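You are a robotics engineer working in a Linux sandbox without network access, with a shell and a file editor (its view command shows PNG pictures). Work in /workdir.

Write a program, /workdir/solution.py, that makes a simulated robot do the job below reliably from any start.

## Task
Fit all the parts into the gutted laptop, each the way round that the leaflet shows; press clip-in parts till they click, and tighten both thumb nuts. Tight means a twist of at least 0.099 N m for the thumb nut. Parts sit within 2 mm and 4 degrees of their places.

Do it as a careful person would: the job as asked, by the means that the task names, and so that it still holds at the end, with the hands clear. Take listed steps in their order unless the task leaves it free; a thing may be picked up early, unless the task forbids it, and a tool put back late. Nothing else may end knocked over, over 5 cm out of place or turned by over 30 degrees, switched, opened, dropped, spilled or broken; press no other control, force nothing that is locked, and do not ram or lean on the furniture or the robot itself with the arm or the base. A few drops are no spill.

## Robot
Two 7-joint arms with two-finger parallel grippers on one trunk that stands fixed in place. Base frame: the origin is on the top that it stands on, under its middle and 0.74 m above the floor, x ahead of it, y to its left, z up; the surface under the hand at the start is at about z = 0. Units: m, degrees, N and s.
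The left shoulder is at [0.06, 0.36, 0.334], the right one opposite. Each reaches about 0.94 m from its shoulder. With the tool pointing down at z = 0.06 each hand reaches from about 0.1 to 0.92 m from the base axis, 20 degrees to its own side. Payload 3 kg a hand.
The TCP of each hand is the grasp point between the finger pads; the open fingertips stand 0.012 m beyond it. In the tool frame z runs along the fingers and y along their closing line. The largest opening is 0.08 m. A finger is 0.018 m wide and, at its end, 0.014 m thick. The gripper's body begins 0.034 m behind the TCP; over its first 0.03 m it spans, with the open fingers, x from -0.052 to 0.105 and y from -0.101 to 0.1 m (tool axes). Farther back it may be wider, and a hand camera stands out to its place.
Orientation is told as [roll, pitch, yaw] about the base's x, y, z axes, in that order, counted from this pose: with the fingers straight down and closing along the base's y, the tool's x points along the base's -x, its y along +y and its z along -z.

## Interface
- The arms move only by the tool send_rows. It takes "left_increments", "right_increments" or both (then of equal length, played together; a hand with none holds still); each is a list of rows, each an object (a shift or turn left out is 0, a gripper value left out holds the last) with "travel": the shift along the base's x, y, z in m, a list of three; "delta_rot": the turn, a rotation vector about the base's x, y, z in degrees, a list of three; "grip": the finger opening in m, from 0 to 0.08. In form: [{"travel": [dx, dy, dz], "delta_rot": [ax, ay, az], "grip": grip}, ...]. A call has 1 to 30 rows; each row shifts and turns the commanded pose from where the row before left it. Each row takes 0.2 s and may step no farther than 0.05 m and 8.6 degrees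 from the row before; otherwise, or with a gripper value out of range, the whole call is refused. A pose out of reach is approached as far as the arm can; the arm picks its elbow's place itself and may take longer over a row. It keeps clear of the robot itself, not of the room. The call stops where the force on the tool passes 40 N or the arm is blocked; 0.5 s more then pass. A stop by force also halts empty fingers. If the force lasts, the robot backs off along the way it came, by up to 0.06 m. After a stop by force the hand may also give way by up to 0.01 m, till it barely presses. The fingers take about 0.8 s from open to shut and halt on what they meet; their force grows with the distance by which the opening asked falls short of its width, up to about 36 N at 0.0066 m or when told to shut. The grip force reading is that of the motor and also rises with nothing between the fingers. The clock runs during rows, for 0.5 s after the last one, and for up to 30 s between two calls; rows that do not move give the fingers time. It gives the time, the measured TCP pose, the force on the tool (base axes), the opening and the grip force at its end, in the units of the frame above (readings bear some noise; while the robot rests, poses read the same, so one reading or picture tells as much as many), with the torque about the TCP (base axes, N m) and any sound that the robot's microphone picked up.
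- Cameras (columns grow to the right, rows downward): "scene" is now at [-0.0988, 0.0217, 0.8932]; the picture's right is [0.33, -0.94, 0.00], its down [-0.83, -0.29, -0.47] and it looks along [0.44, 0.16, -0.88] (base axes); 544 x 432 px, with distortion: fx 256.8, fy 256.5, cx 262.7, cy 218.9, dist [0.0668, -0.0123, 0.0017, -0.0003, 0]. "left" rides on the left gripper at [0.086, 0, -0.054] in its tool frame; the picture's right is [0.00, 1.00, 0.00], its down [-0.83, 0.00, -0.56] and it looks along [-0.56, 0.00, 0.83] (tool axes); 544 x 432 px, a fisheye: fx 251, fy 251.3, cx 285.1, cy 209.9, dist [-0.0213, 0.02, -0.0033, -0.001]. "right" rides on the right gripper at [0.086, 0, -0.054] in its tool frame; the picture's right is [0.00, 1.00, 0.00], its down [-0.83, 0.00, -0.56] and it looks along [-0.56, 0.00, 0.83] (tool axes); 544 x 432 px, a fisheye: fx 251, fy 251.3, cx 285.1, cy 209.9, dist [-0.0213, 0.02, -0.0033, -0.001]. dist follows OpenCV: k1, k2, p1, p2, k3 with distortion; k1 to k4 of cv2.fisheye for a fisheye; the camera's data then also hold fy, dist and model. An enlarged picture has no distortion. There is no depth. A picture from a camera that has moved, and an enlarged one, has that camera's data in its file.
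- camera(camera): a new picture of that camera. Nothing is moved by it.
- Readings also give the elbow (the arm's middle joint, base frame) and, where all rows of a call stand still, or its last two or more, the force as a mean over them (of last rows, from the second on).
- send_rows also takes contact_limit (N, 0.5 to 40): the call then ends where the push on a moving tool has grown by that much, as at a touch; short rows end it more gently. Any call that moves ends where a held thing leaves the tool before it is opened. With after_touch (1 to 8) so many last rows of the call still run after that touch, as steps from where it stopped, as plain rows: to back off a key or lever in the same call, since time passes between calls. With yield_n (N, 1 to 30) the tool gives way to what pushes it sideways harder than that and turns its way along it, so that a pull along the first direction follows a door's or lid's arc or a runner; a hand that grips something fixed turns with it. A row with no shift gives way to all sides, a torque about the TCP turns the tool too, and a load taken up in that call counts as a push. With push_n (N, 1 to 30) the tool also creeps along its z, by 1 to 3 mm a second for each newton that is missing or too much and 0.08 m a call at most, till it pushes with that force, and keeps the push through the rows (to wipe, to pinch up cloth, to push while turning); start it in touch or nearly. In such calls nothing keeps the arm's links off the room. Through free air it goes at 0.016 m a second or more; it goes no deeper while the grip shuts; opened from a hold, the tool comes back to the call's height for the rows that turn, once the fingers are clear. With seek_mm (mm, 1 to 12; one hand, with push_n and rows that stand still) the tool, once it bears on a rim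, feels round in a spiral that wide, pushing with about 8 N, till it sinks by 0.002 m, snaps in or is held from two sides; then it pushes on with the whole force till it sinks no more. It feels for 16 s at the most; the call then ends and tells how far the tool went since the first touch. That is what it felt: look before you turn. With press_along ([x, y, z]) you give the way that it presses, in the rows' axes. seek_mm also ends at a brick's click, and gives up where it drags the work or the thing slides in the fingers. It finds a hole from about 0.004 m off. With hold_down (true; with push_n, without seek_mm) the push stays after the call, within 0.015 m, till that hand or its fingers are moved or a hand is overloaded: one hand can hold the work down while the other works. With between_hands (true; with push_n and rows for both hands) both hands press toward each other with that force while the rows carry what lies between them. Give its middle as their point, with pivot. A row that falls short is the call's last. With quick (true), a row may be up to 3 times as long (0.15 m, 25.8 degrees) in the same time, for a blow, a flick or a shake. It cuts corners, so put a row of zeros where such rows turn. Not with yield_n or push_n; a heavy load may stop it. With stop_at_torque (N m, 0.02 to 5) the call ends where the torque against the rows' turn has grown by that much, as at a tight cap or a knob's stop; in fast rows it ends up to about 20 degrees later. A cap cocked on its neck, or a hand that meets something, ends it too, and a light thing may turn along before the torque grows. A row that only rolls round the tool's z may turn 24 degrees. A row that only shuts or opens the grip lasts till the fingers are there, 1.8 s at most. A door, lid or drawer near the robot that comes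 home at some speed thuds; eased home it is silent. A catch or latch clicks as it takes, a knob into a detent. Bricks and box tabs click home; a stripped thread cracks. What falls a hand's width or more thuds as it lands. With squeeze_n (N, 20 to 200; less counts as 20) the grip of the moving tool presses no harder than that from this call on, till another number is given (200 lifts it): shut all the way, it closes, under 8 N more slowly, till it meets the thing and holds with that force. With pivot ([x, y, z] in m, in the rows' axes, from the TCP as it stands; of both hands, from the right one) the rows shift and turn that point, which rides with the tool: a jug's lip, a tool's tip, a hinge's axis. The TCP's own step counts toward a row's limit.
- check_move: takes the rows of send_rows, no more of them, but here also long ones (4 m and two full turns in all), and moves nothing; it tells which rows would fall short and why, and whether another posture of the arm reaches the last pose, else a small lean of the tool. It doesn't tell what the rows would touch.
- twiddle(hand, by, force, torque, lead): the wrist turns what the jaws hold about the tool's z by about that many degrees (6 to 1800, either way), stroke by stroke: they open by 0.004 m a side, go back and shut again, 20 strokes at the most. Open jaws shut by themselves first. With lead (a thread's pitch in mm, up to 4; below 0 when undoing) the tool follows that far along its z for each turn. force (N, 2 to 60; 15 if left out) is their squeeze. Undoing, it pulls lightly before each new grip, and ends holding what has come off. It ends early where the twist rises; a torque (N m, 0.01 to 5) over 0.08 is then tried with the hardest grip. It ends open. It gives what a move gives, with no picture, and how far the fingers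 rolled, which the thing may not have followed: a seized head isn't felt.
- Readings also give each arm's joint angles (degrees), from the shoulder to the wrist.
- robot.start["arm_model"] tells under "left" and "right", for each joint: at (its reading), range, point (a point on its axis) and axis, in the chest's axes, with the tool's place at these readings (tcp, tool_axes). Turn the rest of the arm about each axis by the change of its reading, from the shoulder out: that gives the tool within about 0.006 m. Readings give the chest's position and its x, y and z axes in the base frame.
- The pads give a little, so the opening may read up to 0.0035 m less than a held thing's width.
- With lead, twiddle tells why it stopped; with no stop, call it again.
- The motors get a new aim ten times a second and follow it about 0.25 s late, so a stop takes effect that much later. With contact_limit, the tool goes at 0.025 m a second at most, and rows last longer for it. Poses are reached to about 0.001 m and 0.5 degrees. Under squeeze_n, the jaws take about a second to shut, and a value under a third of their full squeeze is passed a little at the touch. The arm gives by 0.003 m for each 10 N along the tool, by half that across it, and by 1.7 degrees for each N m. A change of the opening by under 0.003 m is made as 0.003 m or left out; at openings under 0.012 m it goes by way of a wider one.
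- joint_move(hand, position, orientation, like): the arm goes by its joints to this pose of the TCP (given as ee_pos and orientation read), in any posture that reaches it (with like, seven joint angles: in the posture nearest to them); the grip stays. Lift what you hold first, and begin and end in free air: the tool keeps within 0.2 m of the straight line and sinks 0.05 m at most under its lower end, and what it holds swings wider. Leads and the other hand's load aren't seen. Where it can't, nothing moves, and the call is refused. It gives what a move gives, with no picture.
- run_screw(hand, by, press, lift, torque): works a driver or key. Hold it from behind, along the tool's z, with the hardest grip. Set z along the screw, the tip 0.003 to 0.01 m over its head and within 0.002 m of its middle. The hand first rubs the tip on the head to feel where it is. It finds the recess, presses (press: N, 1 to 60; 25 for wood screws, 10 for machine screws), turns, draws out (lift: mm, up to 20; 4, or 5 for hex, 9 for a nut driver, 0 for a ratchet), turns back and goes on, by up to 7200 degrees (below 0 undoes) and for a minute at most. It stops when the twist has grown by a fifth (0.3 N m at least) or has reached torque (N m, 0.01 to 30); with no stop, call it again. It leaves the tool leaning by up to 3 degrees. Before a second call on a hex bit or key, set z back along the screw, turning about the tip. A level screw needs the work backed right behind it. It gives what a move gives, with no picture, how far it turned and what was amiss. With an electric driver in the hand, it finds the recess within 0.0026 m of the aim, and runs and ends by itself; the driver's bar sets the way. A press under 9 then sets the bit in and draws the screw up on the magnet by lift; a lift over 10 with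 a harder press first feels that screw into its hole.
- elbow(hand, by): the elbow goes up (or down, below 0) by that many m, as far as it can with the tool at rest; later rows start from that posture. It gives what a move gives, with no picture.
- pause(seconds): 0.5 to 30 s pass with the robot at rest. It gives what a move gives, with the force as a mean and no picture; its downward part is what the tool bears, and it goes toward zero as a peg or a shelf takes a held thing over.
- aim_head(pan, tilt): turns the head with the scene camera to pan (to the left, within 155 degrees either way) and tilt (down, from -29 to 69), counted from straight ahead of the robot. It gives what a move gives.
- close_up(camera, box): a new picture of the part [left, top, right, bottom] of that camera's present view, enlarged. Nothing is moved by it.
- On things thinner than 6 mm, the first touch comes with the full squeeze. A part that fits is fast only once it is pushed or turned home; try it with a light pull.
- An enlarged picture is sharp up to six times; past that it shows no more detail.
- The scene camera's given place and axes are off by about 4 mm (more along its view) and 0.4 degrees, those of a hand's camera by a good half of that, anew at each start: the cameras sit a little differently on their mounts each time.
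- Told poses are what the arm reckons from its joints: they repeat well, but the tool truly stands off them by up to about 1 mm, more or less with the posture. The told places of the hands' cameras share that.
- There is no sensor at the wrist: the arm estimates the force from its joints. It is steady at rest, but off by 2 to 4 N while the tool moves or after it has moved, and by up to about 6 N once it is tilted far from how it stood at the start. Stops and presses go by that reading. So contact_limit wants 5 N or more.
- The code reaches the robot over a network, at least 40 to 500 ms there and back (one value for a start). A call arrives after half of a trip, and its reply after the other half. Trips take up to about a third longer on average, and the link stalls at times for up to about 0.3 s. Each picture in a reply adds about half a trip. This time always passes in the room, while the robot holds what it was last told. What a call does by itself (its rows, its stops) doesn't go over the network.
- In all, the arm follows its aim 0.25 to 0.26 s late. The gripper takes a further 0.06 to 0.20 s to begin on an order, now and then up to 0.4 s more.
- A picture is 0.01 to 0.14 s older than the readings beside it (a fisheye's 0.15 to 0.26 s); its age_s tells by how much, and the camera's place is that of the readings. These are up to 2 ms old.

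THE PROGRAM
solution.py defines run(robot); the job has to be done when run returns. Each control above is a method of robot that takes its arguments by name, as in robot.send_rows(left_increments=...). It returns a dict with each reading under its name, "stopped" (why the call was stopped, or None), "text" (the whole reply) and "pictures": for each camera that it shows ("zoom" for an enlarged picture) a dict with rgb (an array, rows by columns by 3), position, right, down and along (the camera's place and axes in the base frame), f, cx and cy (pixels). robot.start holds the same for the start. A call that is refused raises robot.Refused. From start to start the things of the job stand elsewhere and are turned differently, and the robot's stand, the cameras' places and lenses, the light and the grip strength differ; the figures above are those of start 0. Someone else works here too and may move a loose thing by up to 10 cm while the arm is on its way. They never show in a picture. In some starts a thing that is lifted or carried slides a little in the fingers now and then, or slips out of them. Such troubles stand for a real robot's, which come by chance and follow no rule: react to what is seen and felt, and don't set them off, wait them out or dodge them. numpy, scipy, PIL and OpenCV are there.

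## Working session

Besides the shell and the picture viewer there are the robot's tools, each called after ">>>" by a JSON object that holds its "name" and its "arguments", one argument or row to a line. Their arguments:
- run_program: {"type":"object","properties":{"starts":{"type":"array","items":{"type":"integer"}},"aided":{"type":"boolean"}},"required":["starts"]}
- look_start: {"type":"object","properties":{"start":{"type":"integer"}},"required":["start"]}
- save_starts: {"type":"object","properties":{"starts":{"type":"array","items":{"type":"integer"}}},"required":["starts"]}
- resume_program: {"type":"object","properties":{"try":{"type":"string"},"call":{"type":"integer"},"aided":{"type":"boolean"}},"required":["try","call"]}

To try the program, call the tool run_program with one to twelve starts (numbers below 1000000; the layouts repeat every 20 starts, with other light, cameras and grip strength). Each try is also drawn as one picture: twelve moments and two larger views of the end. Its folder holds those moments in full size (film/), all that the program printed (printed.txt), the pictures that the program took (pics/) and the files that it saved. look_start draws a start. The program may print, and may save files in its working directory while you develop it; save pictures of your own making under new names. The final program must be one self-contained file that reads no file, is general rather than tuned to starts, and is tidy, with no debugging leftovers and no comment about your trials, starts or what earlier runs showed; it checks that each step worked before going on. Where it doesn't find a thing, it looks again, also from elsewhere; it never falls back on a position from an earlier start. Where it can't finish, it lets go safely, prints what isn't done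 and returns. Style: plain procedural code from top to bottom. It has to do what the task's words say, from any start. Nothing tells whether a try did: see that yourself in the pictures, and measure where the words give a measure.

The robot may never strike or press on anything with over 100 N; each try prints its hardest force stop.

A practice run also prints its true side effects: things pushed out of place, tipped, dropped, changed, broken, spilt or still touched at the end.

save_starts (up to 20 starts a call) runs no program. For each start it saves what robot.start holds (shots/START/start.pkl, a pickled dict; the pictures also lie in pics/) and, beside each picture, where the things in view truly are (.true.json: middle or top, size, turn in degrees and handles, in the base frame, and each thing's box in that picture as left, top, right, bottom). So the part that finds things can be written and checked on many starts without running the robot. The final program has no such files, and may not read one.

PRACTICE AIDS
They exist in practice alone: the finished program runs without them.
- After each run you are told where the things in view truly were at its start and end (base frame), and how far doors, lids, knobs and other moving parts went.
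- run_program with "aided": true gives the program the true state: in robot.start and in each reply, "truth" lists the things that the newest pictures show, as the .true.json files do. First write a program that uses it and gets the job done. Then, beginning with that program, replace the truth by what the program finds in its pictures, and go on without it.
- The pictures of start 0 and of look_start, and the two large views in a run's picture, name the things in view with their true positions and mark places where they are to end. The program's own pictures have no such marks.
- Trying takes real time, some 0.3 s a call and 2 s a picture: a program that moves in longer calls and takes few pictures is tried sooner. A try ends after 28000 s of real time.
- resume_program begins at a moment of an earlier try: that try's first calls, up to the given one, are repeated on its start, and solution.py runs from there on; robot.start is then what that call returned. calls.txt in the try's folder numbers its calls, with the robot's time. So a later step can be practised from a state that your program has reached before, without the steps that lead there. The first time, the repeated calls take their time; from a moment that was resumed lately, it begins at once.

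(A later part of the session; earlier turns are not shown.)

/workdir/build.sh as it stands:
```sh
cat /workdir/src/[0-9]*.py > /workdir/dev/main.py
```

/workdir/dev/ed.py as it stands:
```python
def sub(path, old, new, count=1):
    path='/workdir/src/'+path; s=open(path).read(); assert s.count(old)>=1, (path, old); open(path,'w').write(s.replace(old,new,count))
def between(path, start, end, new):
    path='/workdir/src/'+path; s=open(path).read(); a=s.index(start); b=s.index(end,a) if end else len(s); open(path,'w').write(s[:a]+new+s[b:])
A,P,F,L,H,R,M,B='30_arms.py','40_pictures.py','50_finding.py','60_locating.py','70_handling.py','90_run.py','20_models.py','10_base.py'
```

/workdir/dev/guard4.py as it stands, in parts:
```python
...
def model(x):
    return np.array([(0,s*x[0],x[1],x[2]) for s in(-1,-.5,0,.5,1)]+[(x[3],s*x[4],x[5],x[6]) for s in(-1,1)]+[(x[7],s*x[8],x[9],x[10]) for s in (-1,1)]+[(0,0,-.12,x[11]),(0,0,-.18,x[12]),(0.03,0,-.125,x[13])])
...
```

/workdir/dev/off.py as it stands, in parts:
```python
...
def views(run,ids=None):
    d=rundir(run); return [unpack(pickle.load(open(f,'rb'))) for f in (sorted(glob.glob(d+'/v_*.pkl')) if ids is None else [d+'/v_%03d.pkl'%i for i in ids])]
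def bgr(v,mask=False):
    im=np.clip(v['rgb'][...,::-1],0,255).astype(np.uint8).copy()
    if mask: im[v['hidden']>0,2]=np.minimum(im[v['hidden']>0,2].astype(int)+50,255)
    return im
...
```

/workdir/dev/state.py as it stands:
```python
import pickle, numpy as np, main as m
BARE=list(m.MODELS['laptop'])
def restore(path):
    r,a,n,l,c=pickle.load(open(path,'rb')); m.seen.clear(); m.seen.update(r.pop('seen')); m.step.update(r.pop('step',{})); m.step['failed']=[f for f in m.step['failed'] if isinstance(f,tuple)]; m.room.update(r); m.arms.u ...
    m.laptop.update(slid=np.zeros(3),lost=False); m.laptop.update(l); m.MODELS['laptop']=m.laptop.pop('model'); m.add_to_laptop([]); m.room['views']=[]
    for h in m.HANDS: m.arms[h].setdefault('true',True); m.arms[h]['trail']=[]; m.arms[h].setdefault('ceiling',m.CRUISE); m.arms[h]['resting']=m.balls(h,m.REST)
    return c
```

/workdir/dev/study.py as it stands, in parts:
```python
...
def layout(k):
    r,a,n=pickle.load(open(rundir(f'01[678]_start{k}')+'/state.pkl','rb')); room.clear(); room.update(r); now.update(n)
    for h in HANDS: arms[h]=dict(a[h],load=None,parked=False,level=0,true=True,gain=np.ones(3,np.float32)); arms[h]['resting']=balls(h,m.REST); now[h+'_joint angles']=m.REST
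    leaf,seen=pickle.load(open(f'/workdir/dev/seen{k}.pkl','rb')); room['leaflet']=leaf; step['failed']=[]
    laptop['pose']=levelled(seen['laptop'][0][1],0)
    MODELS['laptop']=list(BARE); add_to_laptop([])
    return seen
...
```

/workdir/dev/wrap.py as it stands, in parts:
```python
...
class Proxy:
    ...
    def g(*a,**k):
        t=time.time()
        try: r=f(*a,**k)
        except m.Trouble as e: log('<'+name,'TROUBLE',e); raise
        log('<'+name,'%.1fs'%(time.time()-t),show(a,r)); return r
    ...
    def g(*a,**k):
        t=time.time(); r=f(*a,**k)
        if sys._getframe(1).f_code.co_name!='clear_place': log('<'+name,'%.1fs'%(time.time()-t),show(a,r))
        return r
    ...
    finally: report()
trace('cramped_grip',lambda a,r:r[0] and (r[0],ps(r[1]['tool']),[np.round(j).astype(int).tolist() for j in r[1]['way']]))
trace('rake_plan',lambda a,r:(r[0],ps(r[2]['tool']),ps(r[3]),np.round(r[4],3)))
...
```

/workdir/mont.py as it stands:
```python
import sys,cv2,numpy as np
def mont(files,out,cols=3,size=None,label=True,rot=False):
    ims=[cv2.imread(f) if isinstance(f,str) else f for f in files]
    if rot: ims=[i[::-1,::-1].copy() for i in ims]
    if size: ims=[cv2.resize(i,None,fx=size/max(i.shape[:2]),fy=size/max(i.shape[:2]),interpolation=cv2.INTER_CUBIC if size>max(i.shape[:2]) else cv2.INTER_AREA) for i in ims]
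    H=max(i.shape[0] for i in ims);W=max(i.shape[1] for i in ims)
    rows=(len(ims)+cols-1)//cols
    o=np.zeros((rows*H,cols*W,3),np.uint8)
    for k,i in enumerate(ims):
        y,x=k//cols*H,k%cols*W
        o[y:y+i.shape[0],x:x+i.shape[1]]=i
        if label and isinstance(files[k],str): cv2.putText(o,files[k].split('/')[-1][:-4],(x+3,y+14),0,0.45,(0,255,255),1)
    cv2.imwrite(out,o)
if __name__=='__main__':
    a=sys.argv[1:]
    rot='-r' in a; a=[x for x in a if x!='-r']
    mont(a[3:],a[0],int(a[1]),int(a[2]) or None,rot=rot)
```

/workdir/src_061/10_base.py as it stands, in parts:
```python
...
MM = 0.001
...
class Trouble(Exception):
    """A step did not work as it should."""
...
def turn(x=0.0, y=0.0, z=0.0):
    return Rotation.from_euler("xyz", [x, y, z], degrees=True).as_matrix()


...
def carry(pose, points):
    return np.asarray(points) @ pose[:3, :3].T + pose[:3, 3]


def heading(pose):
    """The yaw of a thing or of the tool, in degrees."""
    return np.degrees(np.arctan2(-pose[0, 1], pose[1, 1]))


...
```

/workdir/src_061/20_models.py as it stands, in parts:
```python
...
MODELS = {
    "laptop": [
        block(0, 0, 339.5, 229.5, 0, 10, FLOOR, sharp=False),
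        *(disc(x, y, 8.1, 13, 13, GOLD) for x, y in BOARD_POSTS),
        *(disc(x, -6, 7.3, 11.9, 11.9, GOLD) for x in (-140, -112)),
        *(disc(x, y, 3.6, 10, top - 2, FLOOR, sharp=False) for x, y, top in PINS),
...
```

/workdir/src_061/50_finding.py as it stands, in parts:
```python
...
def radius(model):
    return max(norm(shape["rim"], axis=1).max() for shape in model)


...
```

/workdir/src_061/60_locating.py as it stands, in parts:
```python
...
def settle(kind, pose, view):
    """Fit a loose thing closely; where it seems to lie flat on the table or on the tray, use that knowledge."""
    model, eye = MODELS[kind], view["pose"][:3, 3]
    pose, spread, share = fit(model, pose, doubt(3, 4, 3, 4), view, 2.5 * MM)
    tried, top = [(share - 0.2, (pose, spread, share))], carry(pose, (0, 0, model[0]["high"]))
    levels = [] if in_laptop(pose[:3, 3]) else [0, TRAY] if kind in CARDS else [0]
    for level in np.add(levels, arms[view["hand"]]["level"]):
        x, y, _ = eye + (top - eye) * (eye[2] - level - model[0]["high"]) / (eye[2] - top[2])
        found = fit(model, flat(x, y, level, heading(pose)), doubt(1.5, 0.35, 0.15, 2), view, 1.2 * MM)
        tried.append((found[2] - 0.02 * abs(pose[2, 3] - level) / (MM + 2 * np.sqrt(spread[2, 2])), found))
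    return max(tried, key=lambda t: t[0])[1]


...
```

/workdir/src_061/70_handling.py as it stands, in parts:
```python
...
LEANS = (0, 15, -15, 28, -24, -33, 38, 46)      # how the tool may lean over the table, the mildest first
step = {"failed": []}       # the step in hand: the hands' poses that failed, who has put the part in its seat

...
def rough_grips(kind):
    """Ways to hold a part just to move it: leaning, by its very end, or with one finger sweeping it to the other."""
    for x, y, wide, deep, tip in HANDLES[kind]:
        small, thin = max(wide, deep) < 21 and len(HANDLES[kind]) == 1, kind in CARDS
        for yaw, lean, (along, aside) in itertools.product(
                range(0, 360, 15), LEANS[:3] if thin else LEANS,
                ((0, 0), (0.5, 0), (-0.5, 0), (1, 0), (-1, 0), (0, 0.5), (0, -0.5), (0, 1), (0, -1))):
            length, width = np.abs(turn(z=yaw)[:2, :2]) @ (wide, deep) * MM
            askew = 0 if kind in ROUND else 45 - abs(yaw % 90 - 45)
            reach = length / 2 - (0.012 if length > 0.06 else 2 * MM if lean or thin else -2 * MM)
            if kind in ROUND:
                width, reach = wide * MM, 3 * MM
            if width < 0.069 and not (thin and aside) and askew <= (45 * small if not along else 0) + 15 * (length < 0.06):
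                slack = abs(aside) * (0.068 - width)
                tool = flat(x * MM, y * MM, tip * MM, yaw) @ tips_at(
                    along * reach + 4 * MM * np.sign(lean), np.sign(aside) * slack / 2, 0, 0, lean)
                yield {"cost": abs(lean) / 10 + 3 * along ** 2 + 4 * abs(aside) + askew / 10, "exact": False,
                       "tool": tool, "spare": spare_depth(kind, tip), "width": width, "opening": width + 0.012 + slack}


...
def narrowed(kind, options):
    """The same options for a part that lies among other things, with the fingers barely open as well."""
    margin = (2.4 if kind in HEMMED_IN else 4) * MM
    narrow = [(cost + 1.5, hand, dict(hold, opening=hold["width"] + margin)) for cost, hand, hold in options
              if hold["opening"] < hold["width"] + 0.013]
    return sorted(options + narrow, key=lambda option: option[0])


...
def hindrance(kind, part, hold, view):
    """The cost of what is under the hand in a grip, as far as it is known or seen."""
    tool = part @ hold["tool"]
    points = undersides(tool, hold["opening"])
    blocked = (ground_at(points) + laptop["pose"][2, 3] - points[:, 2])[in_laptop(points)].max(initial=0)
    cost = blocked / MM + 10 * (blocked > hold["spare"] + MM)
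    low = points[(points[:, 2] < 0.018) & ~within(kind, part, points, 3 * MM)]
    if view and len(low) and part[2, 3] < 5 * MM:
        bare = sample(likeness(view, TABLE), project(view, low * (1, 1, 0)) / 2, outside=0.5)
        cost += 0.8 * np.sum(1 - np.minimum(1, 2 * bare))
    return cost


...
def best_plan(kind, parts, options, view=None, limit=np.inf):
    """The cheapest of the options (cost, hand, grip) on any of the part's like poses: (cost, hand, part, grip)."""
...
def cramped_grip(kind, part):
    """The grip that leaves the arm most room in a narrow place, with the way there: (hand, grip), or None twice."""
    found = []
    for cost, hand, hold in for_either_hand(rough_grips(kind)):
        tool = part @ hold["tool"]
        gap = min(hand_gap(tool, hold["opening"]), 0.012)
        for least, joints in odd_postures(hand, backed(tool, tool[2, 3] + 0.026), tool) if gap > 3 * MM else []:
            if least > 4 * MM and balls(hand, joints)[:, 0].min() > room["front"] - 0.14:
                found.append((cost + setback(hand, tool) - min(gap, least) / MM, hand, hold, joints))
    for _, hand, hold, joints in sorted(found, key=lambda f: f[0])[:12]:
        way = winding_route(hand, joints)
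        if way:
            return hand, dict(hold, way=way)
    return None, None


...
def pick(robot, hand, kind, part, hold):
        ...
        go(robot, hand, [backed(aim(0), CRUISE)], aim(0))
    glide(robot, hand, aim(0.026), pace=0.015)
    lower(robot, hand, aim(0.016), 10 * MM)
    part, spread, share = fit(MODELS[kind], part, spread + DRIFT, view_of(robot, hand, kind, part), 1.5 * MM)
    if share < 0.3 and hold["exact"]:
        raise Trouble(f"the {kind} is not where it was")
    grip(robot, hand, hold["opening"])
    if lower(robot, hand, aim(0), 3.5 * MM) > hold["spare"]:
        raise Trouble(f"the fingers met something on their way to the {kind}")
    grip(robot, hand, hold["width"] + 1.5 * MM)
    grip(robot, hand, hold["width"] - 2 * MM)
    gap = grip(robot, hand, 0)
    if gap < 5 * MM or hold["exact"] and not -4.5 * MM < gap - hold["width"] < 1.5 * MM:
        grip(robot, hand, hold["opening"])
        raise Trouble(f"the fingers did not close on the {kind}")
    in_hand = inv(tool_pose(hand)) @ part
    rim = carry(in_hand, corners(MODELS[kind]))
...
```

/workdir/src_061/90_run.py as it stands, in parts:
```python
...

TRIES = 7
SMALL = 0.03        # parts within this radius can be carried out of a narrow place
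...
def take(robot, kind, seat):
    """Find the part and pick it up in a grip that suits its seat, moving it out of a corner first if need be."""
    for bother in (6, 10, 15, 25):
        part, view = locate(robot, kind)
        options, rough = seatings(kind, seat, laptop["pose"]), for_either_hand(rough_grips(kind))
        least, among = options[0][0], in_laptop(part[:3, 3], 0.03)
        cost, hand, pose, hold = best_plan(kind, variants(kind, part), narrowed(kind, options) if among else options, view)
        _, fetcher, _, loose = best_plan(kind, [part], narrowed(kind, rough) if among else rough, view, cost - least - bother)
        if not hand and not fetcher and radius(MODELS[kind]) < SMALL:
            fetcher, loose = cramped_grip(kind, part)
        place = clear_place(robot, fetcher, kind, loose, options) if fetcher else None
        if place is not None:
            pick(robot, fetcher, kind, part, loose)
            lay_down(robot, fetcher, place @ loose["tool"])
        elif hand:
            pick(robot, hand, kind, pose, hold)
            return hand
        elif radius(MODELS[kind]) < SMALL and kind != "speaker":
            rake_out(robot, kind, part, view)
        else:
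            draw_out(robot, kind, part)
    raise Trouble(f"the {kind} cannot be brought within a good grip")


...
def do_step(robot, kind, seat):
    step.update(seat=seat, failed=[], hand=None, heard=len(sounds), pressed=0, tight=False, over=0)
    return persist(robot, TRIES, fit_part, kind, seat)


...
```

```bash
cd /workdir; sed -n 150,160p runs/061_start6/log.txt | cut -c1-200; echo; sed -n 1290,1345p runs/061_start6/log.txt | grep -v "  fit"| cut -c1-200; echo; awk '$1>=1240 && $1<=1247' runs/061_start4/log.txt | cut -c1-170
cd dev; cat > t_m3.py <<'E'
from off import *
ims=[bgr(v) for v in views('061_start4',[217,219])]
cv2.imwrite('/workdir/o.png',np.hstack(ims))
E
python t_m3.py
```

```text
 143   266 picture 33 left [0.374 0.681 0.056] 0.14607668173876456
 143   266    fit check_load v 33 (375.75 695.27 49.22 | -0.08 3.41 93.07) d (-0.02 0.02 -0.10 | 0.07 -0.22 0.21) ±(0.08 0.07 0.12 | 0.16 0.13 0.07) share 0.83
 143   266    fit check_load v 33 (375.74 695.27 49.10 | -0.07 3.48 93.09) d (-0.01 0.03 -0.23 | 0.08 -0.15 0.23) ±(0.09 0.07 0.14 | 0.17 0.15 0.07) share 0.84
 143   267    fit check_load v 33 (375.74 695.26 49.07 | -0.07 3.50 93.09) d (-0.02 0.03 -0.26 | 0.08 -0.13 0.23) ±(0.10 0.07 0.15 | 0.16 0.16 0.07) share 0.85
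 143   267 <pick 10.5s (-0.33 -0.29 0.06 | -0.11 -0.09 -0.17)
 143   267 CHECKPOINT picked0 call 143
 144   269 join l  1.0 t 252.3 (314.1 614.9 70.5) [-0.2, 0.1, -14.2] F [-1.8, -1.9, -0.1] gap 0.0293 gf 36.6  
 145   270 join l  25.0 t 254.6 (413.7 329.9 70.4) [-0.1, 0.4, -64.3] F [-1.6, -0.1, 0.1] gap 0.0 gf 26.4 STOP stopped (left hand): the held thing left the tool; the commanded pose is now the measured
 145   270 <set_in TROUBLE the left arm was stopped: stopped (left hand): the held thing left the tool; the commanded pose is now the measured one
 145   270 <fit_part TROUBLE the left arm was stopped: stopped (left hand): the held thing left the tool; the commanded pose is now the measured one
 145   270 SAY Trouble: the left arm was stopped: stopped (left hand): the held thing left the tool; the commanded pose is now the measured one.

 889   717 join l  8.0 t 1264.3 (98.6 -180.0 70.0) [0.0, 46.1, 42.1] F [-1.4, -0.2, -0.7] gap 0.048 gf 0.2  stops so far: 1, the hardest at 40 N
 890   718 send l  ([-20.9, -18.9, -27.4], [0.1, -0.1, -0.3]) t 1265.8 (77.9 -198.8 42.6) [0.0, 46.1, 41.6] F [-1.5, -0.4, -0.6] gap 0.048 gf 0.1  stops so far: 1, the hardest at 40 N
 891   718 send l  ([-6.3, -5.6, -10.0], [-0.0, -0.0, -0.0]) t 1269.4 (71.4 -204.4 33.1) [0.0, 46.1, 41.6] F [-1.5, -0.6, -0.8] gap 0.048 gf 0.1  stops so far: 1, the hardest at 40 N
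 892   719 send l  ([-1.1, -1.1, -0.5], [-0.0, -0.0, -0.0]) t 1270.7 (69.4 -205.2 32.4) [0.0, 46.1, 41.6] F [-1.7, 0.3, -1.2] gap 0.048 gf 0.0  stops so far: 1, the hardest at 40 N
 893   719 picture 161 left [ 0.051 -0.222  0.007] 0.021315
 894   720 send l  ([0.0, 0.0, 0.0], [0, 0, 0]) t 1272.2 (69.4 -205.2 32.5) [0.0, 46.1, 41.6] F [-1.6, 0.4, -1.2] gap 0.028 gf 0.1  stops so far: 1, the hardest at 40 N
 895   720 send l  ([-9.1, -9.2, -3.5], [-0.0, -0.0, -0.0]) t 1275.9 (61.5 -215.0 30.2) [0.0, 46.1, 41.6] F [-2.9, -1.8, -1.1] gap 0.028 gf 0.1  stops so far: 1, the hardest at 40 N
 896   721 send l  ([-2.8, -1.3, -3.5], [-0.0, -0.0, -0.0]) t 1277.8 (58.5 -216.8 26.2) [0.0, 46.1, 41.6] F [-1.5, -2.2, -0.2] gap 0.028 gf 0.0  stops so far: 1, the hardest at 40 N
 897   721 send l  ([-0.4, 0.0, -3.5], [-0.0, -0.0, -0.0]) t 1279.4 (58.0 -216.9 22.7) [0.0, 46.1, 41.6] F [-2.4, -1.9, -0.2] gap 0.028 gf 0.0  stops so far: 1, the hardest at 40 N
 898   721 send l  ([0.0, 0.2, -3.5], [-0.0, -0.0, -0.0]) t 1281.0 (58.2 -216.8 19.3) [0.0, 46.1, 41.6] F [-1.5, -2.6, 0.1] gap 0.028 gf 0.1  stops so far: 1, the hardest at 40 N
 899   722 send l  ([0.0, 0.0, -2.5], [-0.0, -0.0, -0.0]) t 1282.5 (58.5 -216.8 16.9) [0.0, 46.1, 41.6] F [-0.6, -1.5, -0.1] gap 0.028 gf 0.1  stops so far: 1, the hardest at 40 N
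 900   722 send l  ([0.0, 0.0, 0.0], [0, 0, 0]) t 1283.8 (58.5 -216.8 16.8) [0.0, 46.1, 41.6] F [-0.6, -1.4, -0.3] gap 0.0181 gf 0.0  stops so far: 1, the hardest at 40 N
 901   722 send l  ([0.0, 0.0, 0.0], [0, 0, 0]) t 1284.8 (58.5 -216.9 16.8) [0.0, 46.1, 41.6] F [-0.7, -1.8, -0.1] gap 0.0148 gf 17.1  stops so far: 1, the hardest at 40 N
 902   723 send l  ([0.0, 0.0, 0.0], [0, 0, 0]) t 1285.9 (58.5 -216.9 16.8) [0.0, 46.1, 41.6] F [-0.8, -1.8, -0.2] gap 0.0146 gf 37.1  stops so far: 1, the hardest at 40 N
 903   724 send l  ([9.3, 8.3, 12.0], [-0.0, -0.0, -0.0]) t 1287.7 (67.2 -208.4 28.1) [0.0, 46.1, 41.6] F [-1.8, -0.7, 0.3] gap 0.0146 gf 36.9  stops so far: 1, the hardest at 40 N
 904   724 send l  ([32.6, 28.9, 41.9], [-0.0, -0.0, -0.0]) t 1289.2 (99.9 -179.3 70.3) [-0.4, 46.0, 41.0] F [-2.1, -0.9, -0.9] gap 0.0 gf 27.5 STOP stopped in row 6 (left hand): the held thing left t
 904   724 <pick TROUBLE the left hand was stopped: stopped in row 6 (left hand): the held thing left the tool; the commanded pose is now the measured one
 904   724 <fit_part TROUBLE the left hand was stopped: stopped in row 6 (left hand): the held thing left the tool; the commanded pose is now the measured one
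 904   724 SAY Trouble: the left hand was stopped: stopped in row 6 (left hand): the held thing left the tool; the commanded pose is now the measured one.
 905   725 join l  1.0 t 1291.4 (101.6 -96.6 135.5) [-5.3, 11.5, -30.3] F [-1.8, -1.1, -0.6] gap 0.0 gf 27.8  stops so far: 1, the hardest at 40 N
 906   726 join l  1.0 t 1292.9 (103.7 -89.5 167.4) [-0.6, 4.9, -58.6] F [0.0, -0.6, -1.4] gap 0.0 gf 28.3  stops so far: 1, the hardest at 40 N
 907   726 join l  14.0 t 1295.3 (87.7 -99.4 200.0) [0.1, 0.0, -86.3] F [-0.4, -2.1, 0.1] gap 0.0 gf 27.8  stops so far: 1, the hardest at 40 N
 908   727 picture 162 left [ 0.093 -0.185  0.   ] 0.16
 908   728 <locate 3.7s ('thumb nut', '(84.26 -193.50 -0.12 | 0.00 -0.02 -92.20)')
 908   728 <best_plan 0.1s (5.7, 'right', -2, '(0.00 0.00 16.90 | 180.00 0.00 90.00)', True, 28)
 908   728 <best_plan 0.0s None
 909   729 join l  1.0 t 1298.7 (370.0 64.4 423.3) [1.8, 0.8, -65.3] F [-1.4, -1.7, 1.1] gap 0.0 gf 28.0  stops so far: 1, the hardest at 40 N
 910   729 join l  1.0 t 1300.5 (296.2 360.4 646.3) [0.3, -0.2, -45.0] F [-1.7, -1.2, -0.3] gap 0.0 gf 28.6  stops so far: 1, the hardest at 40 N
 911   731 join r  1.0 t 1306.3 (85.6 -163.1 79.9) [-0.2, 0.1, -92.2] F [1.1, 0.3, 1.2] gap 0.0 gf 27.4  stops so far: 1, the hardest at 40 N
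 912   731 send r  ([0.0, 0.0, 0.0], [0, 0, 0]) t 1308.0 (85.7 -163.0 79.9) [-0.2, 0.1, -92.2] F [0.9, 0.3, 1.3] gap 0.0479 gf 0.0  stops so far: 1, the hardest at 40 N
 913   731 picture 163 right [ 0.084 -0.193  0.007] 0.021315
 914   732 join r  5.0 t 1309.6 (82.7 -193.3 70.0) [-0.1, 0.1, -92.7] F [1.3, -0.1, -0.5] gap 0.0479 gf 0.0  stops so far: 1, the hardest at 40 N
 915   732 send r  ([-0.1, -0.5, -27.8], [-0.1, -0.1, 0.0]) t 1310.4 (82.7 -193.2 70.0) [-0.1, 0.0, -92.7] F [0.5, 0.3, -0.7] gap 0.0479 gf 0.2 STOP stopped in row 1 (right hand): the arm was blocked 
 915   732 <pick TROUBLE the right hand was stopped: stopped in row 1 (right hand): the arm was blocked (arm near the robot's body); the commanded pose is now the measured one
 915   732 <fit_part TROUBLE the right hand was stopped: stopped in row 1 (right hand): the arm was blocked (arm near the robot's body); the commanded pose is now the measured one
 915   732 SAY Trouble: the right hand was stopped: stopped in row 1 (right hand): the arm was blocked (arm near the robot's body); the commanded pose is now the measured one.
 916   734 join r  2.0 t 1315.7 (296.4 -360.3 644.9) [0.1, -0.2, 45.0] F [2.4, 0.0, 0.0] gap 0.0479 gf 0.0  stops so far: 2, the hardest at 40 N
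 917   734 join l  1.0 t 1317.8 (369.5 60.9 422.4) [0.2, 0.0, -66.4] F [-0.5, -0.8, 1.0] gap 0.0 gf 27.7  stops so far: 2, the hardest at 40 N
 918   734 joint_move REFUSED it found no way there; nothing moved
 918   735 join l  2.0 t 1319.3 (250.6 -64.1 310.2) [0.3, 0.2, -77.0] F [-0.5, -1.9, 0.0] gap 0.0 gf 28.2  stops so far: 2, the hardest at 40 N
 919   735 joint_move REFUSED it found no way there; nothing moved
 919   735 join l  8.0 t 1320.6 (167.8 -97.0 254.0) [0.2, 0.2, -82.2] F [-1.7, -1.6, 0.9] gap 0.0 gf 27.7  stops so far: 2, the hardest at 40 N
 920   735 joint_move REFUSED it found no way there; nothing moved
 920   735 join l  8.0 t 1321.7 (123.7 -105.1 227.2) [0.1, 0.1, -84.5] F [-0.4, -1.7, 1.3] gap 0.0 gf 28.0  stops so far: 2, the hardest at 40 N
 921   735 joint_move REFUSED it found no way there; nothing moved
 921   736 join l  10.0 t 1323.0 (118.5 -85.8 223.5) [2.1, 8.3, -84.8] F [-2.0, -1.5, 0.2] gap 0.0 gf 27.4  stops so far: 2, the hardest at 40 N
 922   737 join l  8.0 t 1327.6 (114.6 -83.8 220.4) [3.0, 9.1, -85.4] F [-1.7, -1.3, -1.0] gap 0.0 gf 27.8  stops so far: 2, the hardest at 40 N
 923   737 join l  3.0 t 1329.6 (105.7 -84.7 214.0) [3.3, 8.4, -86.2] F [-0.9, -0.8, -0.8] gap 0.0 gf 28.0  stops so far: 2, the hardest at 40 N
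 924   738 join l  0.0 t 1331.1 (79.8 -105.5 199.9) [-0.1, 0.1, -87.4] F [-0.4, -0.7, 0.0] gap 0.0 gf 27.7  stops so far: 2, the hardest at 40 N

1240  1168 picture 219 right [ 0.453 -0.124  0.006] 0.06646609914662514
1240  1168    fit pick v 219 (450.42 -133.22 -1.41 | -0.01 0.09 -107.44) d (-0.01 -0.08 0.20 | -0.01 0.08 -0.02) ±(0.12 0.05 0.11 | 0.14 0.10 0.09) share 0.88
1241  1168 send r  ([0.0, 0.0, 0.0], [0, 0, 0]) t 2201.4 (450.7 -133.2 30.2) [0.0, 0.1, 72.6] F [1.3, 0.9, 1.4] gap 0.0658 gf 0.1  
1242  1168 send r  ([-0.2, 0.0, -3.5], [0.0, -0.0, 0.0]) t 2203.2 (450.6 -133.1 26.9) [0.0, 0.1, 72.6] F [1.7, 0.7, 1.3] gap 0.0658 gf 0.0  
1243  1169 send r  ([-0.2, 0.0, -3.5], [0.0, -0.0, 0.0]) t 2205.0 (450.3 -132.9 22.5) [0.0, 0.1, 72.6] F [1.5, 1.0, 0.8] gap 0.0658 gf 0.1  
1244  1169 send r  ([0.0, -0.3, -3.5], [0.0, -0.0, 0.0]) t 2206.8 (450.0 -133.1 20.5) [0.2, 0.1, 72.6] F [0.6, 0.9, 3.9] gap 0.0658 gf 0.2  
1245  1170 send r  ([0.3, 0.0, -3.5], [0.0, 0.0, -0.0]) t 2208.6 (450.3 -133.1 20.0) [0.8, 0.1, 72.7] F [-1.0, -1.3, 14.6] gap 0.066 gf 0.2  
1246  1170 send r  ([0.0, 0.0, 3.3], [0, 0, 0]) t 2209.8 (450.1 -133.1 20.4) [0.4, 0.1, 72.5] F [0.2, 1.1, 5.1] gap 0.0659 gf 0.3  
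1246  1170 <pick TROUBLE the fingers met something on their way to the hard disk
1246  1170 <fit_part TROUBLE the fingers met something on their way to the hard disk
1246  1170 SAY Trouble: the fingers met something on their way to the hard disk.
1247  1171 send r  ([0.4, -0.0, 49.6], [-0.0, -0.0, -0.0]) t 2211.6 (450.7 -133.9 68.4) [0.0, 0.1, 72.6] F [1.3, 0.3, -0.6] gap 0.0658 gf 0.0  
```

View /workdir/o.png

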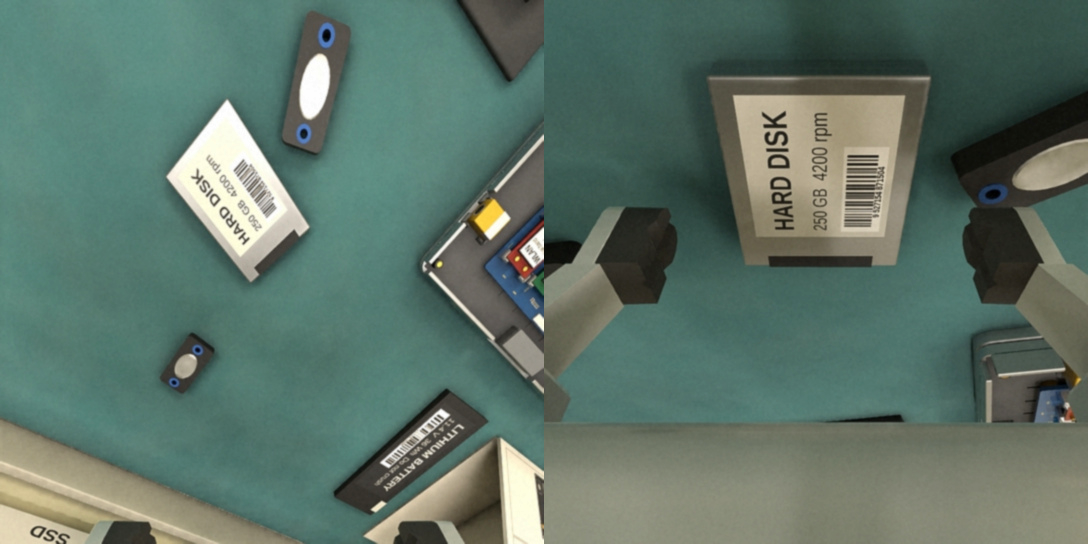

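```bash
cd /workdir; ls runs/061_start1 | grep -v "^v_\|^ck_" | tr '\n' ' '; for k in 1 5 6 19 18; do echo "== $k"; grep -E "<locate|SAY|fit (pick|settle)|check_load" runs/061_start$k/log.txt | grep -B5 -A3 -E "SAY Trouble: the (thumb|hinge|coin).*(not where|too far)" | grep -E "locate|SAY|fit pick|settle|check_load" | sed 's/±([^)]*)//; s/^ *//; s/  */ /g' | cut -c1-150 | head -24; done; sed -n 118,183p src/20_models.py
```

```text
calls.txt film film.png log.txt pics printed.txt solution.py == 1
591 543 fit settle v 103 (233.67 -252.77 13.87 | -0.00 -0.04 -89.26) d (-0.09 -0.01 0.17 | -0.00 -0.04 0.16) share 0.98
595 545 fit pick v 104 (233.89 -252.63 13.78 | 0.01 -0.05 -89.22) d (-0.14 0.22 -0.09 | 0.01 -0.01 0.04) share 0.97
608 551 fit check_load v 105 (234.01 -252.47 58.02 | -0.05 -0.01 -89.22) d (0.04 0.22 0.04 | -0.05 0.04 -0.00) share 0.19
608 551 fit check_load v 105 (234.99 -252.74 59.06 | 7.36 1.12 -89.21) d (0.32 1.19 1.07 | 7.35 1.16 0.01) share 0.72
608 551 fit check_load v 105 (234.88 -252.54 59.39 | 7.70 2.95 -88.83) d (0.12 1.09 1.41 | 7.69 3.00 0.39) share 0.82
608 551 SAY Trouble: the coin cell has slid too far in the fingers.
625 560 fit settle v 106 (233.13 -253.43 8.95 | 0.67 -2.01 -90.48) d (0.23 0.07 -0.94 | 0.65 -1.95 -0.19) share 1.00
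625 560 fit settle v 106 (233.57 -254.79 -0.12 | 0.00 -0.01 -90.46) d (-0.25 -0.02 0.18 | 0.00 -0.01 -0.01) share 1.00
625 560 fit settle v 106 (232.89 -252.56 13.55 | 0.00 0.00 -90.46) d (0.12 0.04 -0.15 | 0.00 0.00 -0.00) share 1.00
905 719 fit settle v 154 (445.22 -63.81 -0.48 | 0.01 0.01 -90.64) d (0.05 -0.04 0.12 | 0.01 0.01 0.01) share 0.81
905 719 <locate 3.5s ('thumb nut', '(445.22 -63.81 -0.48 | 0.01 0.01 -90.64)')
908 720 fit settle v 155 (445.43 -64.07 -0.78 | -0.32 -0.05 178.77) d (-0.22 0.25 -0.30 | -0.31 -0.05 -0.59) share 0.90
908 720 fit settle v 155 (445.43 -64.15 -0.63 | 0.00 -0.00 178.57) d (0.01 -0.00 -0.03 | 0.00 -0.00 -0.20) share 0.91
912 723 fit pick v 156 (445.47 -64.16 -0.66 | 0.00 -0.00 178.53) d (-0.04 0.01 -0.03 | 0.00 -0.00 -0.04) share 0.10
912 723 SAY Trouble: the thumb nut is not where it was.
915 726 fit settle v 157 (366.78 -60.20 7.00 | -0.16 0.76 -92.78) d (-0.11 -0.01 0.04 | -0.15 0.73 -0.79) share 0.72
915 726 fit settle v 157 (365.55 -59.41 -0.44 | -0.01 0.01 -92.77) d (0.09 0.04 0.16 | -0.01 0.01 -0.00) share 0.80
915 726 <locate 3.2s ('thumb nut', '(365.55 -59.41 -0.44 | -0.01 0.01 -92.77)')
== 5
882 729 fit settle v 153 (387.38 -18.85 -0.43 | 0.00 0.00 -91.46) d (0.01 -0.01 0.07 | 0.00 0.00 -0.06) share 0.90
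882 729 <locate 4.0s ('thumb nut', '(387.38 -18.85 -0.43 | 0.00 0.00 -91.46)')
889 733 fit settle v 154 (387.55 -18.69 8.35 | 1.13 0.07 178.81) d (-0.17 -0.16 8.77 | 1.13 0.07 0.27) share 0.83
889 733 fit settle v 154 (387.51 -20.73 -0.34 | -0.00 -0.00 178.98) d (0.02 0.23 -0.04 | -0.00 -0.00 0.18) share 0.64
895 736 fit pick v 155 (387.67 -18.50 8.80 | 0.11 -0.54 178.87) d (-0.11 -0.19 0.46 | -1.02 -0.61 0.08) share 0.14
895 736 SAY Trouble: the thumb nut is not where it was.
898 739 fit settle v 156 (386.98 -20.21 3.16 | -0.06 -0.14 -91.57) d (0.02 -0.01 -0.02 | -0.05 -0.14 -0.42) share 0.94
898 739 fit settle v 156 (387.41 -20.68 -0.25 | 0.00 -0.00 -91.66) d (-0.01 -0.01 0.05 | 0.00 -0.00 -0.08) share 0.96
898 739 <locate 3.2s ('thumb nut', '(387.41 -20.68 -0.25 | 0.00 -0.00 -91.66)')
1012 975 fit settle v 180 (410.19 50.60 -3.28 | -1.35 3.12 -157.92) d (-0.18 0.01 0.58 | -0.85 2.90 -0.17) share 0.97
1012 975 fit settle v 180 (409.55 49.98 -0.63 | -0.05 0.01 -157.66) d (-0.17 -0.15 -0.13 | -0.05 0.01 0.19) share 0.91
1012 975 <locate 2.7s ('hinge cover', '(409.55 49.98 -0.63 | -0.05 0.01 -157.66)')
1020 979 fit settle v 181 (409.46 49.38 -0.34 | 0.90 0.54 -157.73) d (0.32 0.52 0.29 | 0.95 0.53 -0.07) share 0.27
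1020 979 fit settle v 181 (409.50 49.11 -0.30 | 0.00 0.00 -157.65) d (-0.03 0.44 -0.00 | 0.00 0.00 0.08) share 0.30
1020 979 SAY Trouble: the hinge cover is not where it was.
1022 982 fit settle v 182 (409.94 49.54 -1.50 | -3.68 -0.24 -157.39) d (0.00 -0.40 -0.33 | -3.47 -0.22 0.02) share 0.76
1022 982 fit settle v 182 (409.99 49.26 -0.35 | -0.02 -0.01 -157.43) d (-0.00 -0.17 -0.05 | -0.02 -0.01 -0.03) share 0.77
1022 982 <locate 2.5s ('hinge cover', '(409.99 49.26 -0.35 | -0.02 -0.01 -157.43)')
== 6
1026 936 fit settle v 180 (574.47 12.48 -0.12 | 0.00 -0.00 -90.60) d (-0.01 -0.02 0.08 | 0.00 -0.00 -0.03) share 0.93
1026 936 <locate 2.9s ('thumb nut', '(574.47 12.48 -0.12 | 0.00 -0.00 -90.60)')
1034 940 fit settle v 181 (573.50 11.49 -1.25 | 0.43 0.12 -92.63) d (1.00 -0.96 -1.13 | 0.42 0.12 -2.03) share 1.00
1034 940 fit settle v 181 (573.52 11.47 -0.89 | 0.00 -0.00 -93.07) d (-0.00 -0.01 -0.09 | 0.00 -0.00 -0.44) share 0.99
1038 941 fit pick v 182 (573.52 11.47 -0.89 | 0.01 0.00 -93.08) d (0.01 -0.00 0.00 | 0.00 0.00 -0.01) share 0.03
1038 941 SAY Trouble: the thumb nut is not where it was.
1041 945 fit settle v 183 (602.86 60.28 5.65 | 1.37 1.05 -89.45) d (-0.12 0.17 0.11 | 1.29 0.98 0.08) share 0.84
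1041 945 fit settle v 183 (604.37 62.08 -0.72 | 0.01 0.01 -89.42) d (0.05 -0.06 0.08 | 0.01 0.01 0.05) share 0.86
1041 945 <locate 3.0s ('thumb nut', '(604.37 62.08 -0.72 | 0.01 0.01 -89.42)')
1044 947 fit settle v 184 (603.11 59.58 6.36 | -0.32 0.80 149.97) d (-0.13 2.79 7.08 | -0.31 0.79 -0.60) share 0.82
1044 947 fit settle v 184 (604.86 62.90 -0.87 | 0.01 0.00 149.52) d (0.01 -0.50 -0.07 | 0.01 0.00 -0.46) share 0.66
1048 949 fit pick v 185 (603.13 59.60 6.33 | -0.41 0.70 149.72) d (-0.00 -0.03 -0.03 | -0.08 -0.10 -0.26) share 0.08
1048 949 SAY Trouble: the thumb nut is not where it was.
1051 952 fit settle v 186 (604.21 62.28 3.61 | 0.12 0.25 -91.14) d (-0.08 0.08 -0.37 | 0.12 0.24 -0.32) share 0.84
1051 952 fit settle v 186 (604.86 62.78 -0.73 | 0.00 0.00 -91.18) d (0.02 -0.02 0.07 | 0.00 0.00 -0.04) share 0.86
1051 952 <locate 2.5s ('thumb nut', '(604.86 62.78 -0.73 | 0.00 0.00 -91.18)')
== 19
832 707 fit settle v 151 (480.62 417.12 -0.35 | 0.00 0.00 -91.84) d (0.00 -0.02 0.05 | 0.00 0.00 -0.11) share 1.00
832 707 <locate 2.2s ('thumb nut', '(480.62 417.12 -0.35 | 0.00 0.00 -91.84)')
835 709 fit settle v 152 (480.78 417.54 -0.94 | -0.30 -0.01 -94.08) d (-0.43 0.14 -0.59 | -0.31 -0.01 -2.24) share 0.99
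835 709 fit settle v 152 (480.74 417.54 -0.49 | -0.00 0.00 -94.59) d (-0.00 0.02 -0.09 | -0.00 0.00 -0.51) share 0.99
839 711 fit pick v 153 (480.74 417.55 -0.50 | -0.00 -0.00 -94.58) d (-0.01 -0.00 -0.00 | 0.00 -0.00 0.00) share 0.05
839 711 SAY Trouble: the thumb nut is not where it was.
842 714 fit settle v 154 (491.72 513.77 3.23 | 0.42 1.16 -91.02) d (-0.18 0.07 -0.03 | 0.39 1.08 -0.35) share 0.85
842 714 fit settle v 154 (492.44 515.11 -0.34 | 0.01 0.01 -91.09) d (0.02 -0.02 0.06 | 0.01 0.01 -0.06) share 0.87
842 714 <locate 2.3s ('thumb nut', '(492.44 515.11 -0.34 | 0.01 0.01 -91.09)')
== 18
1114 1099 fit check_load v 190 (551.75 -86.94 53.51 | 0.26 0.73 91.14) d (-0.08 -0.17 0.54 | 0.27 0.71 0.01) share 0.90
1114 1099 fit check_load v 190 (551.66 -86.87 53.56 | 0.62 0.70 91.18) d (-0.01 -0.09 0.59 | 0.63 0.69 0.04) share 0.90
1116 1102 fit check_load v 191 (391.03 203.98 52.03 | 0.18 0.03 -90.28) d (-0.01 -0.07 0.08 | -0.01 0.52 0.29) share 0.45
1116 1102 fit check_load v 191 (390.82 203.92 53.03 | 0.29 0.27 -90.36) d (0.07 -0.27 1.09 | 0.10 0.75 0.21) share 0.63
1116 1102 fit check_load v 191 (391.16 203.97 53.16 | -7.38 0.13 -90.11) d (0.02 0.07 1.21 | -7.56 0.62 0.45) share 0.87
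1116 1102 SAY Trouble: the hinge cover has slid too far in the fingers.
1130 1112 fit settle v 192 (554.05 -86.27 -4.03 | 7.28 6.79 -87.64) d (0.12 -0.03 -0.41 | -0.25 -0.69 0.06) share 0.98
1130 1112 fit settle v 192 (552.31 -87.59 -0.74 | 0.01 -0.01 -88.67) d (-0.25 0.08 -0.14 | 0.01 -0.01 -0.17) share 0.67
1130 1112 <locate 2.1s ('hinge cover', '(554.05 -86.27 -4.03 | 7.28 6.79 -87.64)')
1133 1114 fit settle v 193 (552.61 -87.46 -0.73 | -0.16 0.94 -88.50) d (0.72 -1.04 3.58 | -7.37 -5.91 -0.11) share 0.90
1133 1114 fit settle v 193 (552.57 -87.59 -0.54 | -0.01 0.00 -88.77) d (-0.06 -0.03 0.06 | -0.01 0.00 -0.27) share 0.89
1137 1115 fit pick v 194 (552.57 -87.58 -0.54 | -0.01 0.00 -88.77) d (-0.01 -0.00 -0.00 | -0.00 0.00 -0.00) share 0.02
1137 1115 SAY Trouble: the hinge cover is not where it was.
1140 1118 fit settle v 195 (467.83 -36.24 -1.51 | 4.05 2.15 -74.92) d (0.02 -0.09 0.15 | -0.99 0.35 -0.22) share 0.63
1140 1118 fit settle v 195 (467.34 -36.78 -0.72 | -0.01 -0.00 -74.48) d (-0.31 0.01 -0.12 | -0.01 -0.00 0.59) share 0.68
1140 1118 <locate 2.4s ('hinge cover', '(467.34 -36.78 -0.72 | -0.01 -0.00 -74.48)')
        patch(54.1, 72.8, 19.9, 28.2, 8.9, WHITE)],
    "speaker": [
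        block(0, 0, 24.1, 50.2, 0, 9, DARK, 3.5), disc(0, 0, 16.15, 9.5, 9.5, STEEL, 25.7),
        *(disc(0, y, 8.45, 9.55, 9.55, BLUE) for y in (-19, 19)),
        *(disc(0, y, 4.3, 9.56, 9.56, HOLE) for y in (-19, 19))],
}
ALIKE_AFTER = {"coin cell": 30, "thumb nut": 30, "hinge cover": 180, "speaker": 180}
TRAY, LEAFLET = 14 * MM, 0.423        # the height of the cards on their tray, the width of the leaflet
PITCH, TIGHT = 0.8 * MM, 0.125        # the studs' thread, and the twist to tighten to (N m)
SLIDE = 0.04                          # how far the laptop may be slid from where it stands
CARDS = ("processor", "solid state stick", "wifi card", "ram module", "coin cell")
ROUND = ("coin cell", "thumb nut")
CLIP_IN = CARDS + ("hinge cover", "charging jack", "hard disk", "battery")
HEMMED_IN = ("hinge cover", "hard disk", "battery")     # these leave the fingers little room to open

# The leaflet's steps: each part and where its foot belongs in the laptop.
STEPS = (("main board", 32, 34, 13),
         ("processor", -36, 50, 17.9), ("solid state stick", -24, -6, 17.9), ("wifi card", 121, 62, 17.9),
         ("ram module", 70, 60, 17.9), ("ram module", 70, 10, 17.9), ("coin cell", 121, 12, 17.9),
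         ("cooling fan", -123, 54, 10), ("port board", -137, -6, 11.9),
         ("heat sink", -36, 50, 10), ("thumb nut", -36, 80, 23.5), ("thumb nut", -36, 20, 23.5),
         ("hinge cover", -57, 105, 10), ("hinge cover", 57, 105, 10), ("charging jack", 158, 72, 10),
         ("hard disk", 85, -70, 10), ("battery", -44, -70, 10), ("speaker", -148, -70, 10), ("speaker", 148, -70, 10))

# Grips that leave the fingers room in the laptop, the best first: where on the part (x, y), the closing line,
# the width there, the fingertips' height over the part's foot, and how far over its seat the part is let go.
GRIPS = {"main board": [(-19, 0, "y", 29.7, 7.6, 0)],
         "processor": [(0, 0, "x", 37.7, -1.2, 0)],
         "solid state stick": [(5, 0, "y", 22.1, -1.2, 0)],
         "wifi card": [(0, 0, "x", 22.15, -1.0, 1.2)],
         "ram module": [(x, 0, "y", 30.2, -1.2, 0) for x in (0, 20, -20)],
         "coin cell": [(0, 0, "y", 20.1, 0.3, 2.4)],
         "cooling fan": [(0, 0, "y", 56.2, 4.5, 0), (0, 0, "x", 56.2, 5.5, 0)],
         "port board": [(10.5, 0, "y", 18, 2.5, 0)],
         "heat sink": [(-46, 23, "x", 10, 12, 0)],
         "thumb nut": [(0, 0, "x", 16.2, 4.2, 0)],
         "hinge cover": [(0, 6.5, "x", 43.8, 5.7, 3)],
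         "charging jack": [(-2, 0, "y", 13.8, 4.5, 0)],
         "hard disk": [(0, 0, "y", 53.6, 3, 0)],
         "battery": [(x, 0, "y", 55.6, 3, 0) for x in (0, 22, -25, -50, 62)],
         "speaker": [(0, 0, "y", 50.2, 3, 0), (0, 0, "x", 24.1, 4.5, 4.5)]}
# The blocks by which a part can be fetched out of a corner: where (x, y), their size, and the fingertips' height.
HANDLES = {"main board": [(-19, 0, 21.7, 29.7, 4)],
           "processor": [(0, 0, 37.7, 37.7, -1.2)],
           "solid state stick": [(0, 0, 80.3, 22.1, -1.2)],
           "wifi card": [(0, 0, 22.15, 30.2, -1.2)],
           "ram module": [(0, 0, 67.9, 30.2, -1.2)],
           "coin cell": [(0, 0, 20.1, 20.1, 0.3)],
           "cooling fan": [(0, 0, 56.2, 56.2, 1.5)],
           "port board": [(10.5, 0, 8.9, 18, 2.5), (-23.5, 0, 16.5, 14.5, 2.5)],
           "heat sink": [(-46, 23, 10, 16, 10), (0, 0, 30, 76, 8)],
           "thumb nut": [(0, 0, 16.2, 16.2, 1.5)],
           "hinge cover": [(0, 0, 43.8, 15.65, 1.5)],
           "charging jack": [(0, 0, 17.9, 13.8, 1.5)],
           "hard disk": [(0, 0, 78.1, 53.6, 1.5)],
           "battery": [(0, 0, 160, 55.6, 1.5)],
           "speaker": [(0, 0, 24.1, 50.2, 1.5)]}
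# How high each part is where the fingers take it.
SIDES = {"main board": 10.6, "port board": 7.8, "heat sink": 15.5}
# The flat top on which a thing is pressed or drawn along: where (x, y), how high, and how far from there it extends.
TOPS = {"main board": (-19, 0, 10.6, 5, 8), "processor": (0, 0, 2.5, 5, 3),
        "solid state stick": (0, 0, 3.5, 10, 4), "wifi card": (0, 0, 3.5, 5, 5), "ram module": (0, 0, 3.27, 22, 5),
        "coin cell": (0, 0, 2.85, 5, 5), "cooling fan": (0, 0, 9.9, 18, 18), "port board": (10.5, 0, 7.8, 2, 5),
        "heat sink": (0, 0, 15.5, 8, 2), "thumb nut": (0, 0, 9, 3, 3), "hinge cover": (0, 0, 10.2, 14, 3),
        "charging jack": (0, 0, 11.3, 4, 3), "hard disk": (0, 0, 8.9, 22, 15), "battery": (0, 0, 8.4, 45, 15),
        "speaker": (0, 0, 9.5, 5, 15)}
```

```bash
cd /workdir; cat > /tmp/e.py <<'E'
exec(open('/workdir/dev/ed.py').read())
sub(L,'''    tried, top = [(share - 0.2, (pose, spread, share))], carry(pose, (0, 0, model[0]["high"]))
''','''    tried = [(share - (0.2 if kind == "main board" else 0.35), (pose, spread, share))]
    top = carry(pose, (0, 0, model[0]["high"]))
''')
sub(H,'''            length, width = np.abs(turn(z=yaw)[:2, :2]) @ (wide, deep) * MM
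''','''            shares = np.abs(turn(z=yaw)[:2, :2]) * (wide, deep) * MM
            (length, width), facing = shares.sum(1), shares[0, int(45 < yaw % 180 < 135)]
''')
sub(H,'''            reach = length / 2 - (0.012 if length > 0.06 else 2 * MM if lean or thin else -2 * MM)
''','''            reach = max(0, facing - length / 2 - (0.012 if length > 0.06 else 2 * MM if lean or thin else -2 * MM))
''')
sub(H,'''        cost += 0.8 * np.sum(''','''        cost += step["wary"] * np.sum(''')
sub(H,'''        raise Trouble(f"the fingers met something on their way to the {kind}")''','''        step["wary"] *= 4
        raise Trouble(f"the fingers met something on their way to the {kind}")''')
sub(H,'''step = {"failed": []}       # the step in hand: the hands' poses that failed, who has put the part in its seat''',
'''step = {}       # the step in hand: the poses that failed, how wary to be of things nearby, who has set the part in''')
sub(R,'''step.update(seat=seat, failed=[], hand''','''step.update(seat=seat, failed=[], wary=1, hand''')
sub(R,'''        _, fetcher, _, loose = best_plan(kind, [part], narrowed(kind, rough) if among else rough, view, cost - least - bother)
        if not hand and not fetcher and radius(MODELS[kind]) < SMALL:
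            fetcher, loose = cramped_grip(kind, part)
''','''        rough = narrowed(kind, rough) if among else rough
        cost, fetcher, _, loose = best_plan(kind, [part], rough, view, cost - least - bother)
        if cost > 12 and small and not among:
            fetcher, loose = cramped_grip(kind, part) or (fetcher, loose)
''')
sub(R,'''        elif radius(MODELS[kind]) < SMALL and kind != "speaker":''','''        elif small and kind != "speaker":''')
sub(R,'''    for bother in (6, 10, 15, 25):
''','''    small = radius(MODELS[kind]) < SMALL
    for bother in (6, 10, 15, 25):
''')
sub(H,'''(hand, grip), or None twice."""''','''(hand, grip), or None."""''')
sub(H,'''            return hand, dict(hold, way=way)
    return None, None''','''            return hand, dict(hold, way=way)
    return None''')
sub(R,'TRIES = 7','TRIES = 10')
E
python /tmp/e.py; sh build.sh; sed -i "s/trace('cramped_grip',lambda a,r:r\[0\] and/trace('cramped_grip',lambda a,r:r and/" dev/wrap.py; cat dev/state.py; sed -i "s/step\['failed'\]=\[\]/step.update(failed=[],wary=1)/" dev/study.py dev/state.py
cd dev; python - <<'E'
from off import *
import collections
for k in ('hinge cover','hard disk','speaker'):
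    G=list(rough_grips(k)); print(k,len(G))
    for yaw in (0,15,75,90):
        print(yaw,sorted({(round(g['tool'][0,3]*1e3),round(g['tool'][1,3]*1e3),round(g['width']*1e3)) for g in G if abs(heading(g['tool'])-yaw)<1 and g['tool'][2,2]<-0.999 and g['opening']<g['width']+0.0121}))
E
```

```text
import pickle, numpy as np, main as m
BARE=list(m.MODELS['laptop'])
def restore(path):
    r,a,n,l,c=pickle.load(open(path,'rb')); m.seen.clear(); m.seen.update(r.pop('seen')); m.step.update(r.pop('step',{})); m.step['failed']=[f for f in m.step['failed'] if isinstance(f,tuple)]; m.room.update(r); m.arms.update(a); m.now.update(n)
    m.laptop.update(slid=np.zeros(3),lost=False); m.laptop.update(l); m.MODELS['laptop']=m.laptop.pop('model'); m.add_to_laptop([]); m.room['views']=[]
    for h in m.HANDS: m.arms[h].setdefault('true',True); m.arms[h]['trail']=[]; m.arms[h].setdefault('ceiling',m.CRUISE); m.arms[h]['resting']=m.balls(h,m.REST)
    return c
hinge cover 864
0 [(-24, 0, 16), (-12, 0, 16), (0, 0, 16), (12, 0, 16), (24, 0, 16)]
15 [(-20, -5, 26), (-10, -3, 26), (0, 0, 26), (10, 3, 26), (20, 5, 26)]
75 [(-1, -4, 46), (-1, -2, 46), (0, 0, 46), (1, 2, 46), (1, 4, 46)]
90 [(0, -10, 44), (0, -5, 44), (0, 0, 44), (0, 5, 44), (0, 10, 44)]
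hard disk 144
0 [(-27, 0, 54), (-14, 0, 54), (0, 0, 54), (14, 0, 54), (27, 0, 54)]
15 []
75 []
90 []
speaker 864
0 [(-14, 0, 50), (-7, 0, 50), (0, 0, 50), (7, 0, 50), (14, 0, 50)]
15 [(-7, -2, 55), (-3, -1, 55), (0, 0, 55), (3, 1, 55), (7, 2, 55)]
75 [(-6, -22, 36), (-3, -11, 36), (0, 0, 36), (3, 11, 36), (6, 22, 36)]
90 [(0, -27, 24), (0, -14, 24), (0, 0, 24), (0, 14, 24), (0, 27, 24)]
```

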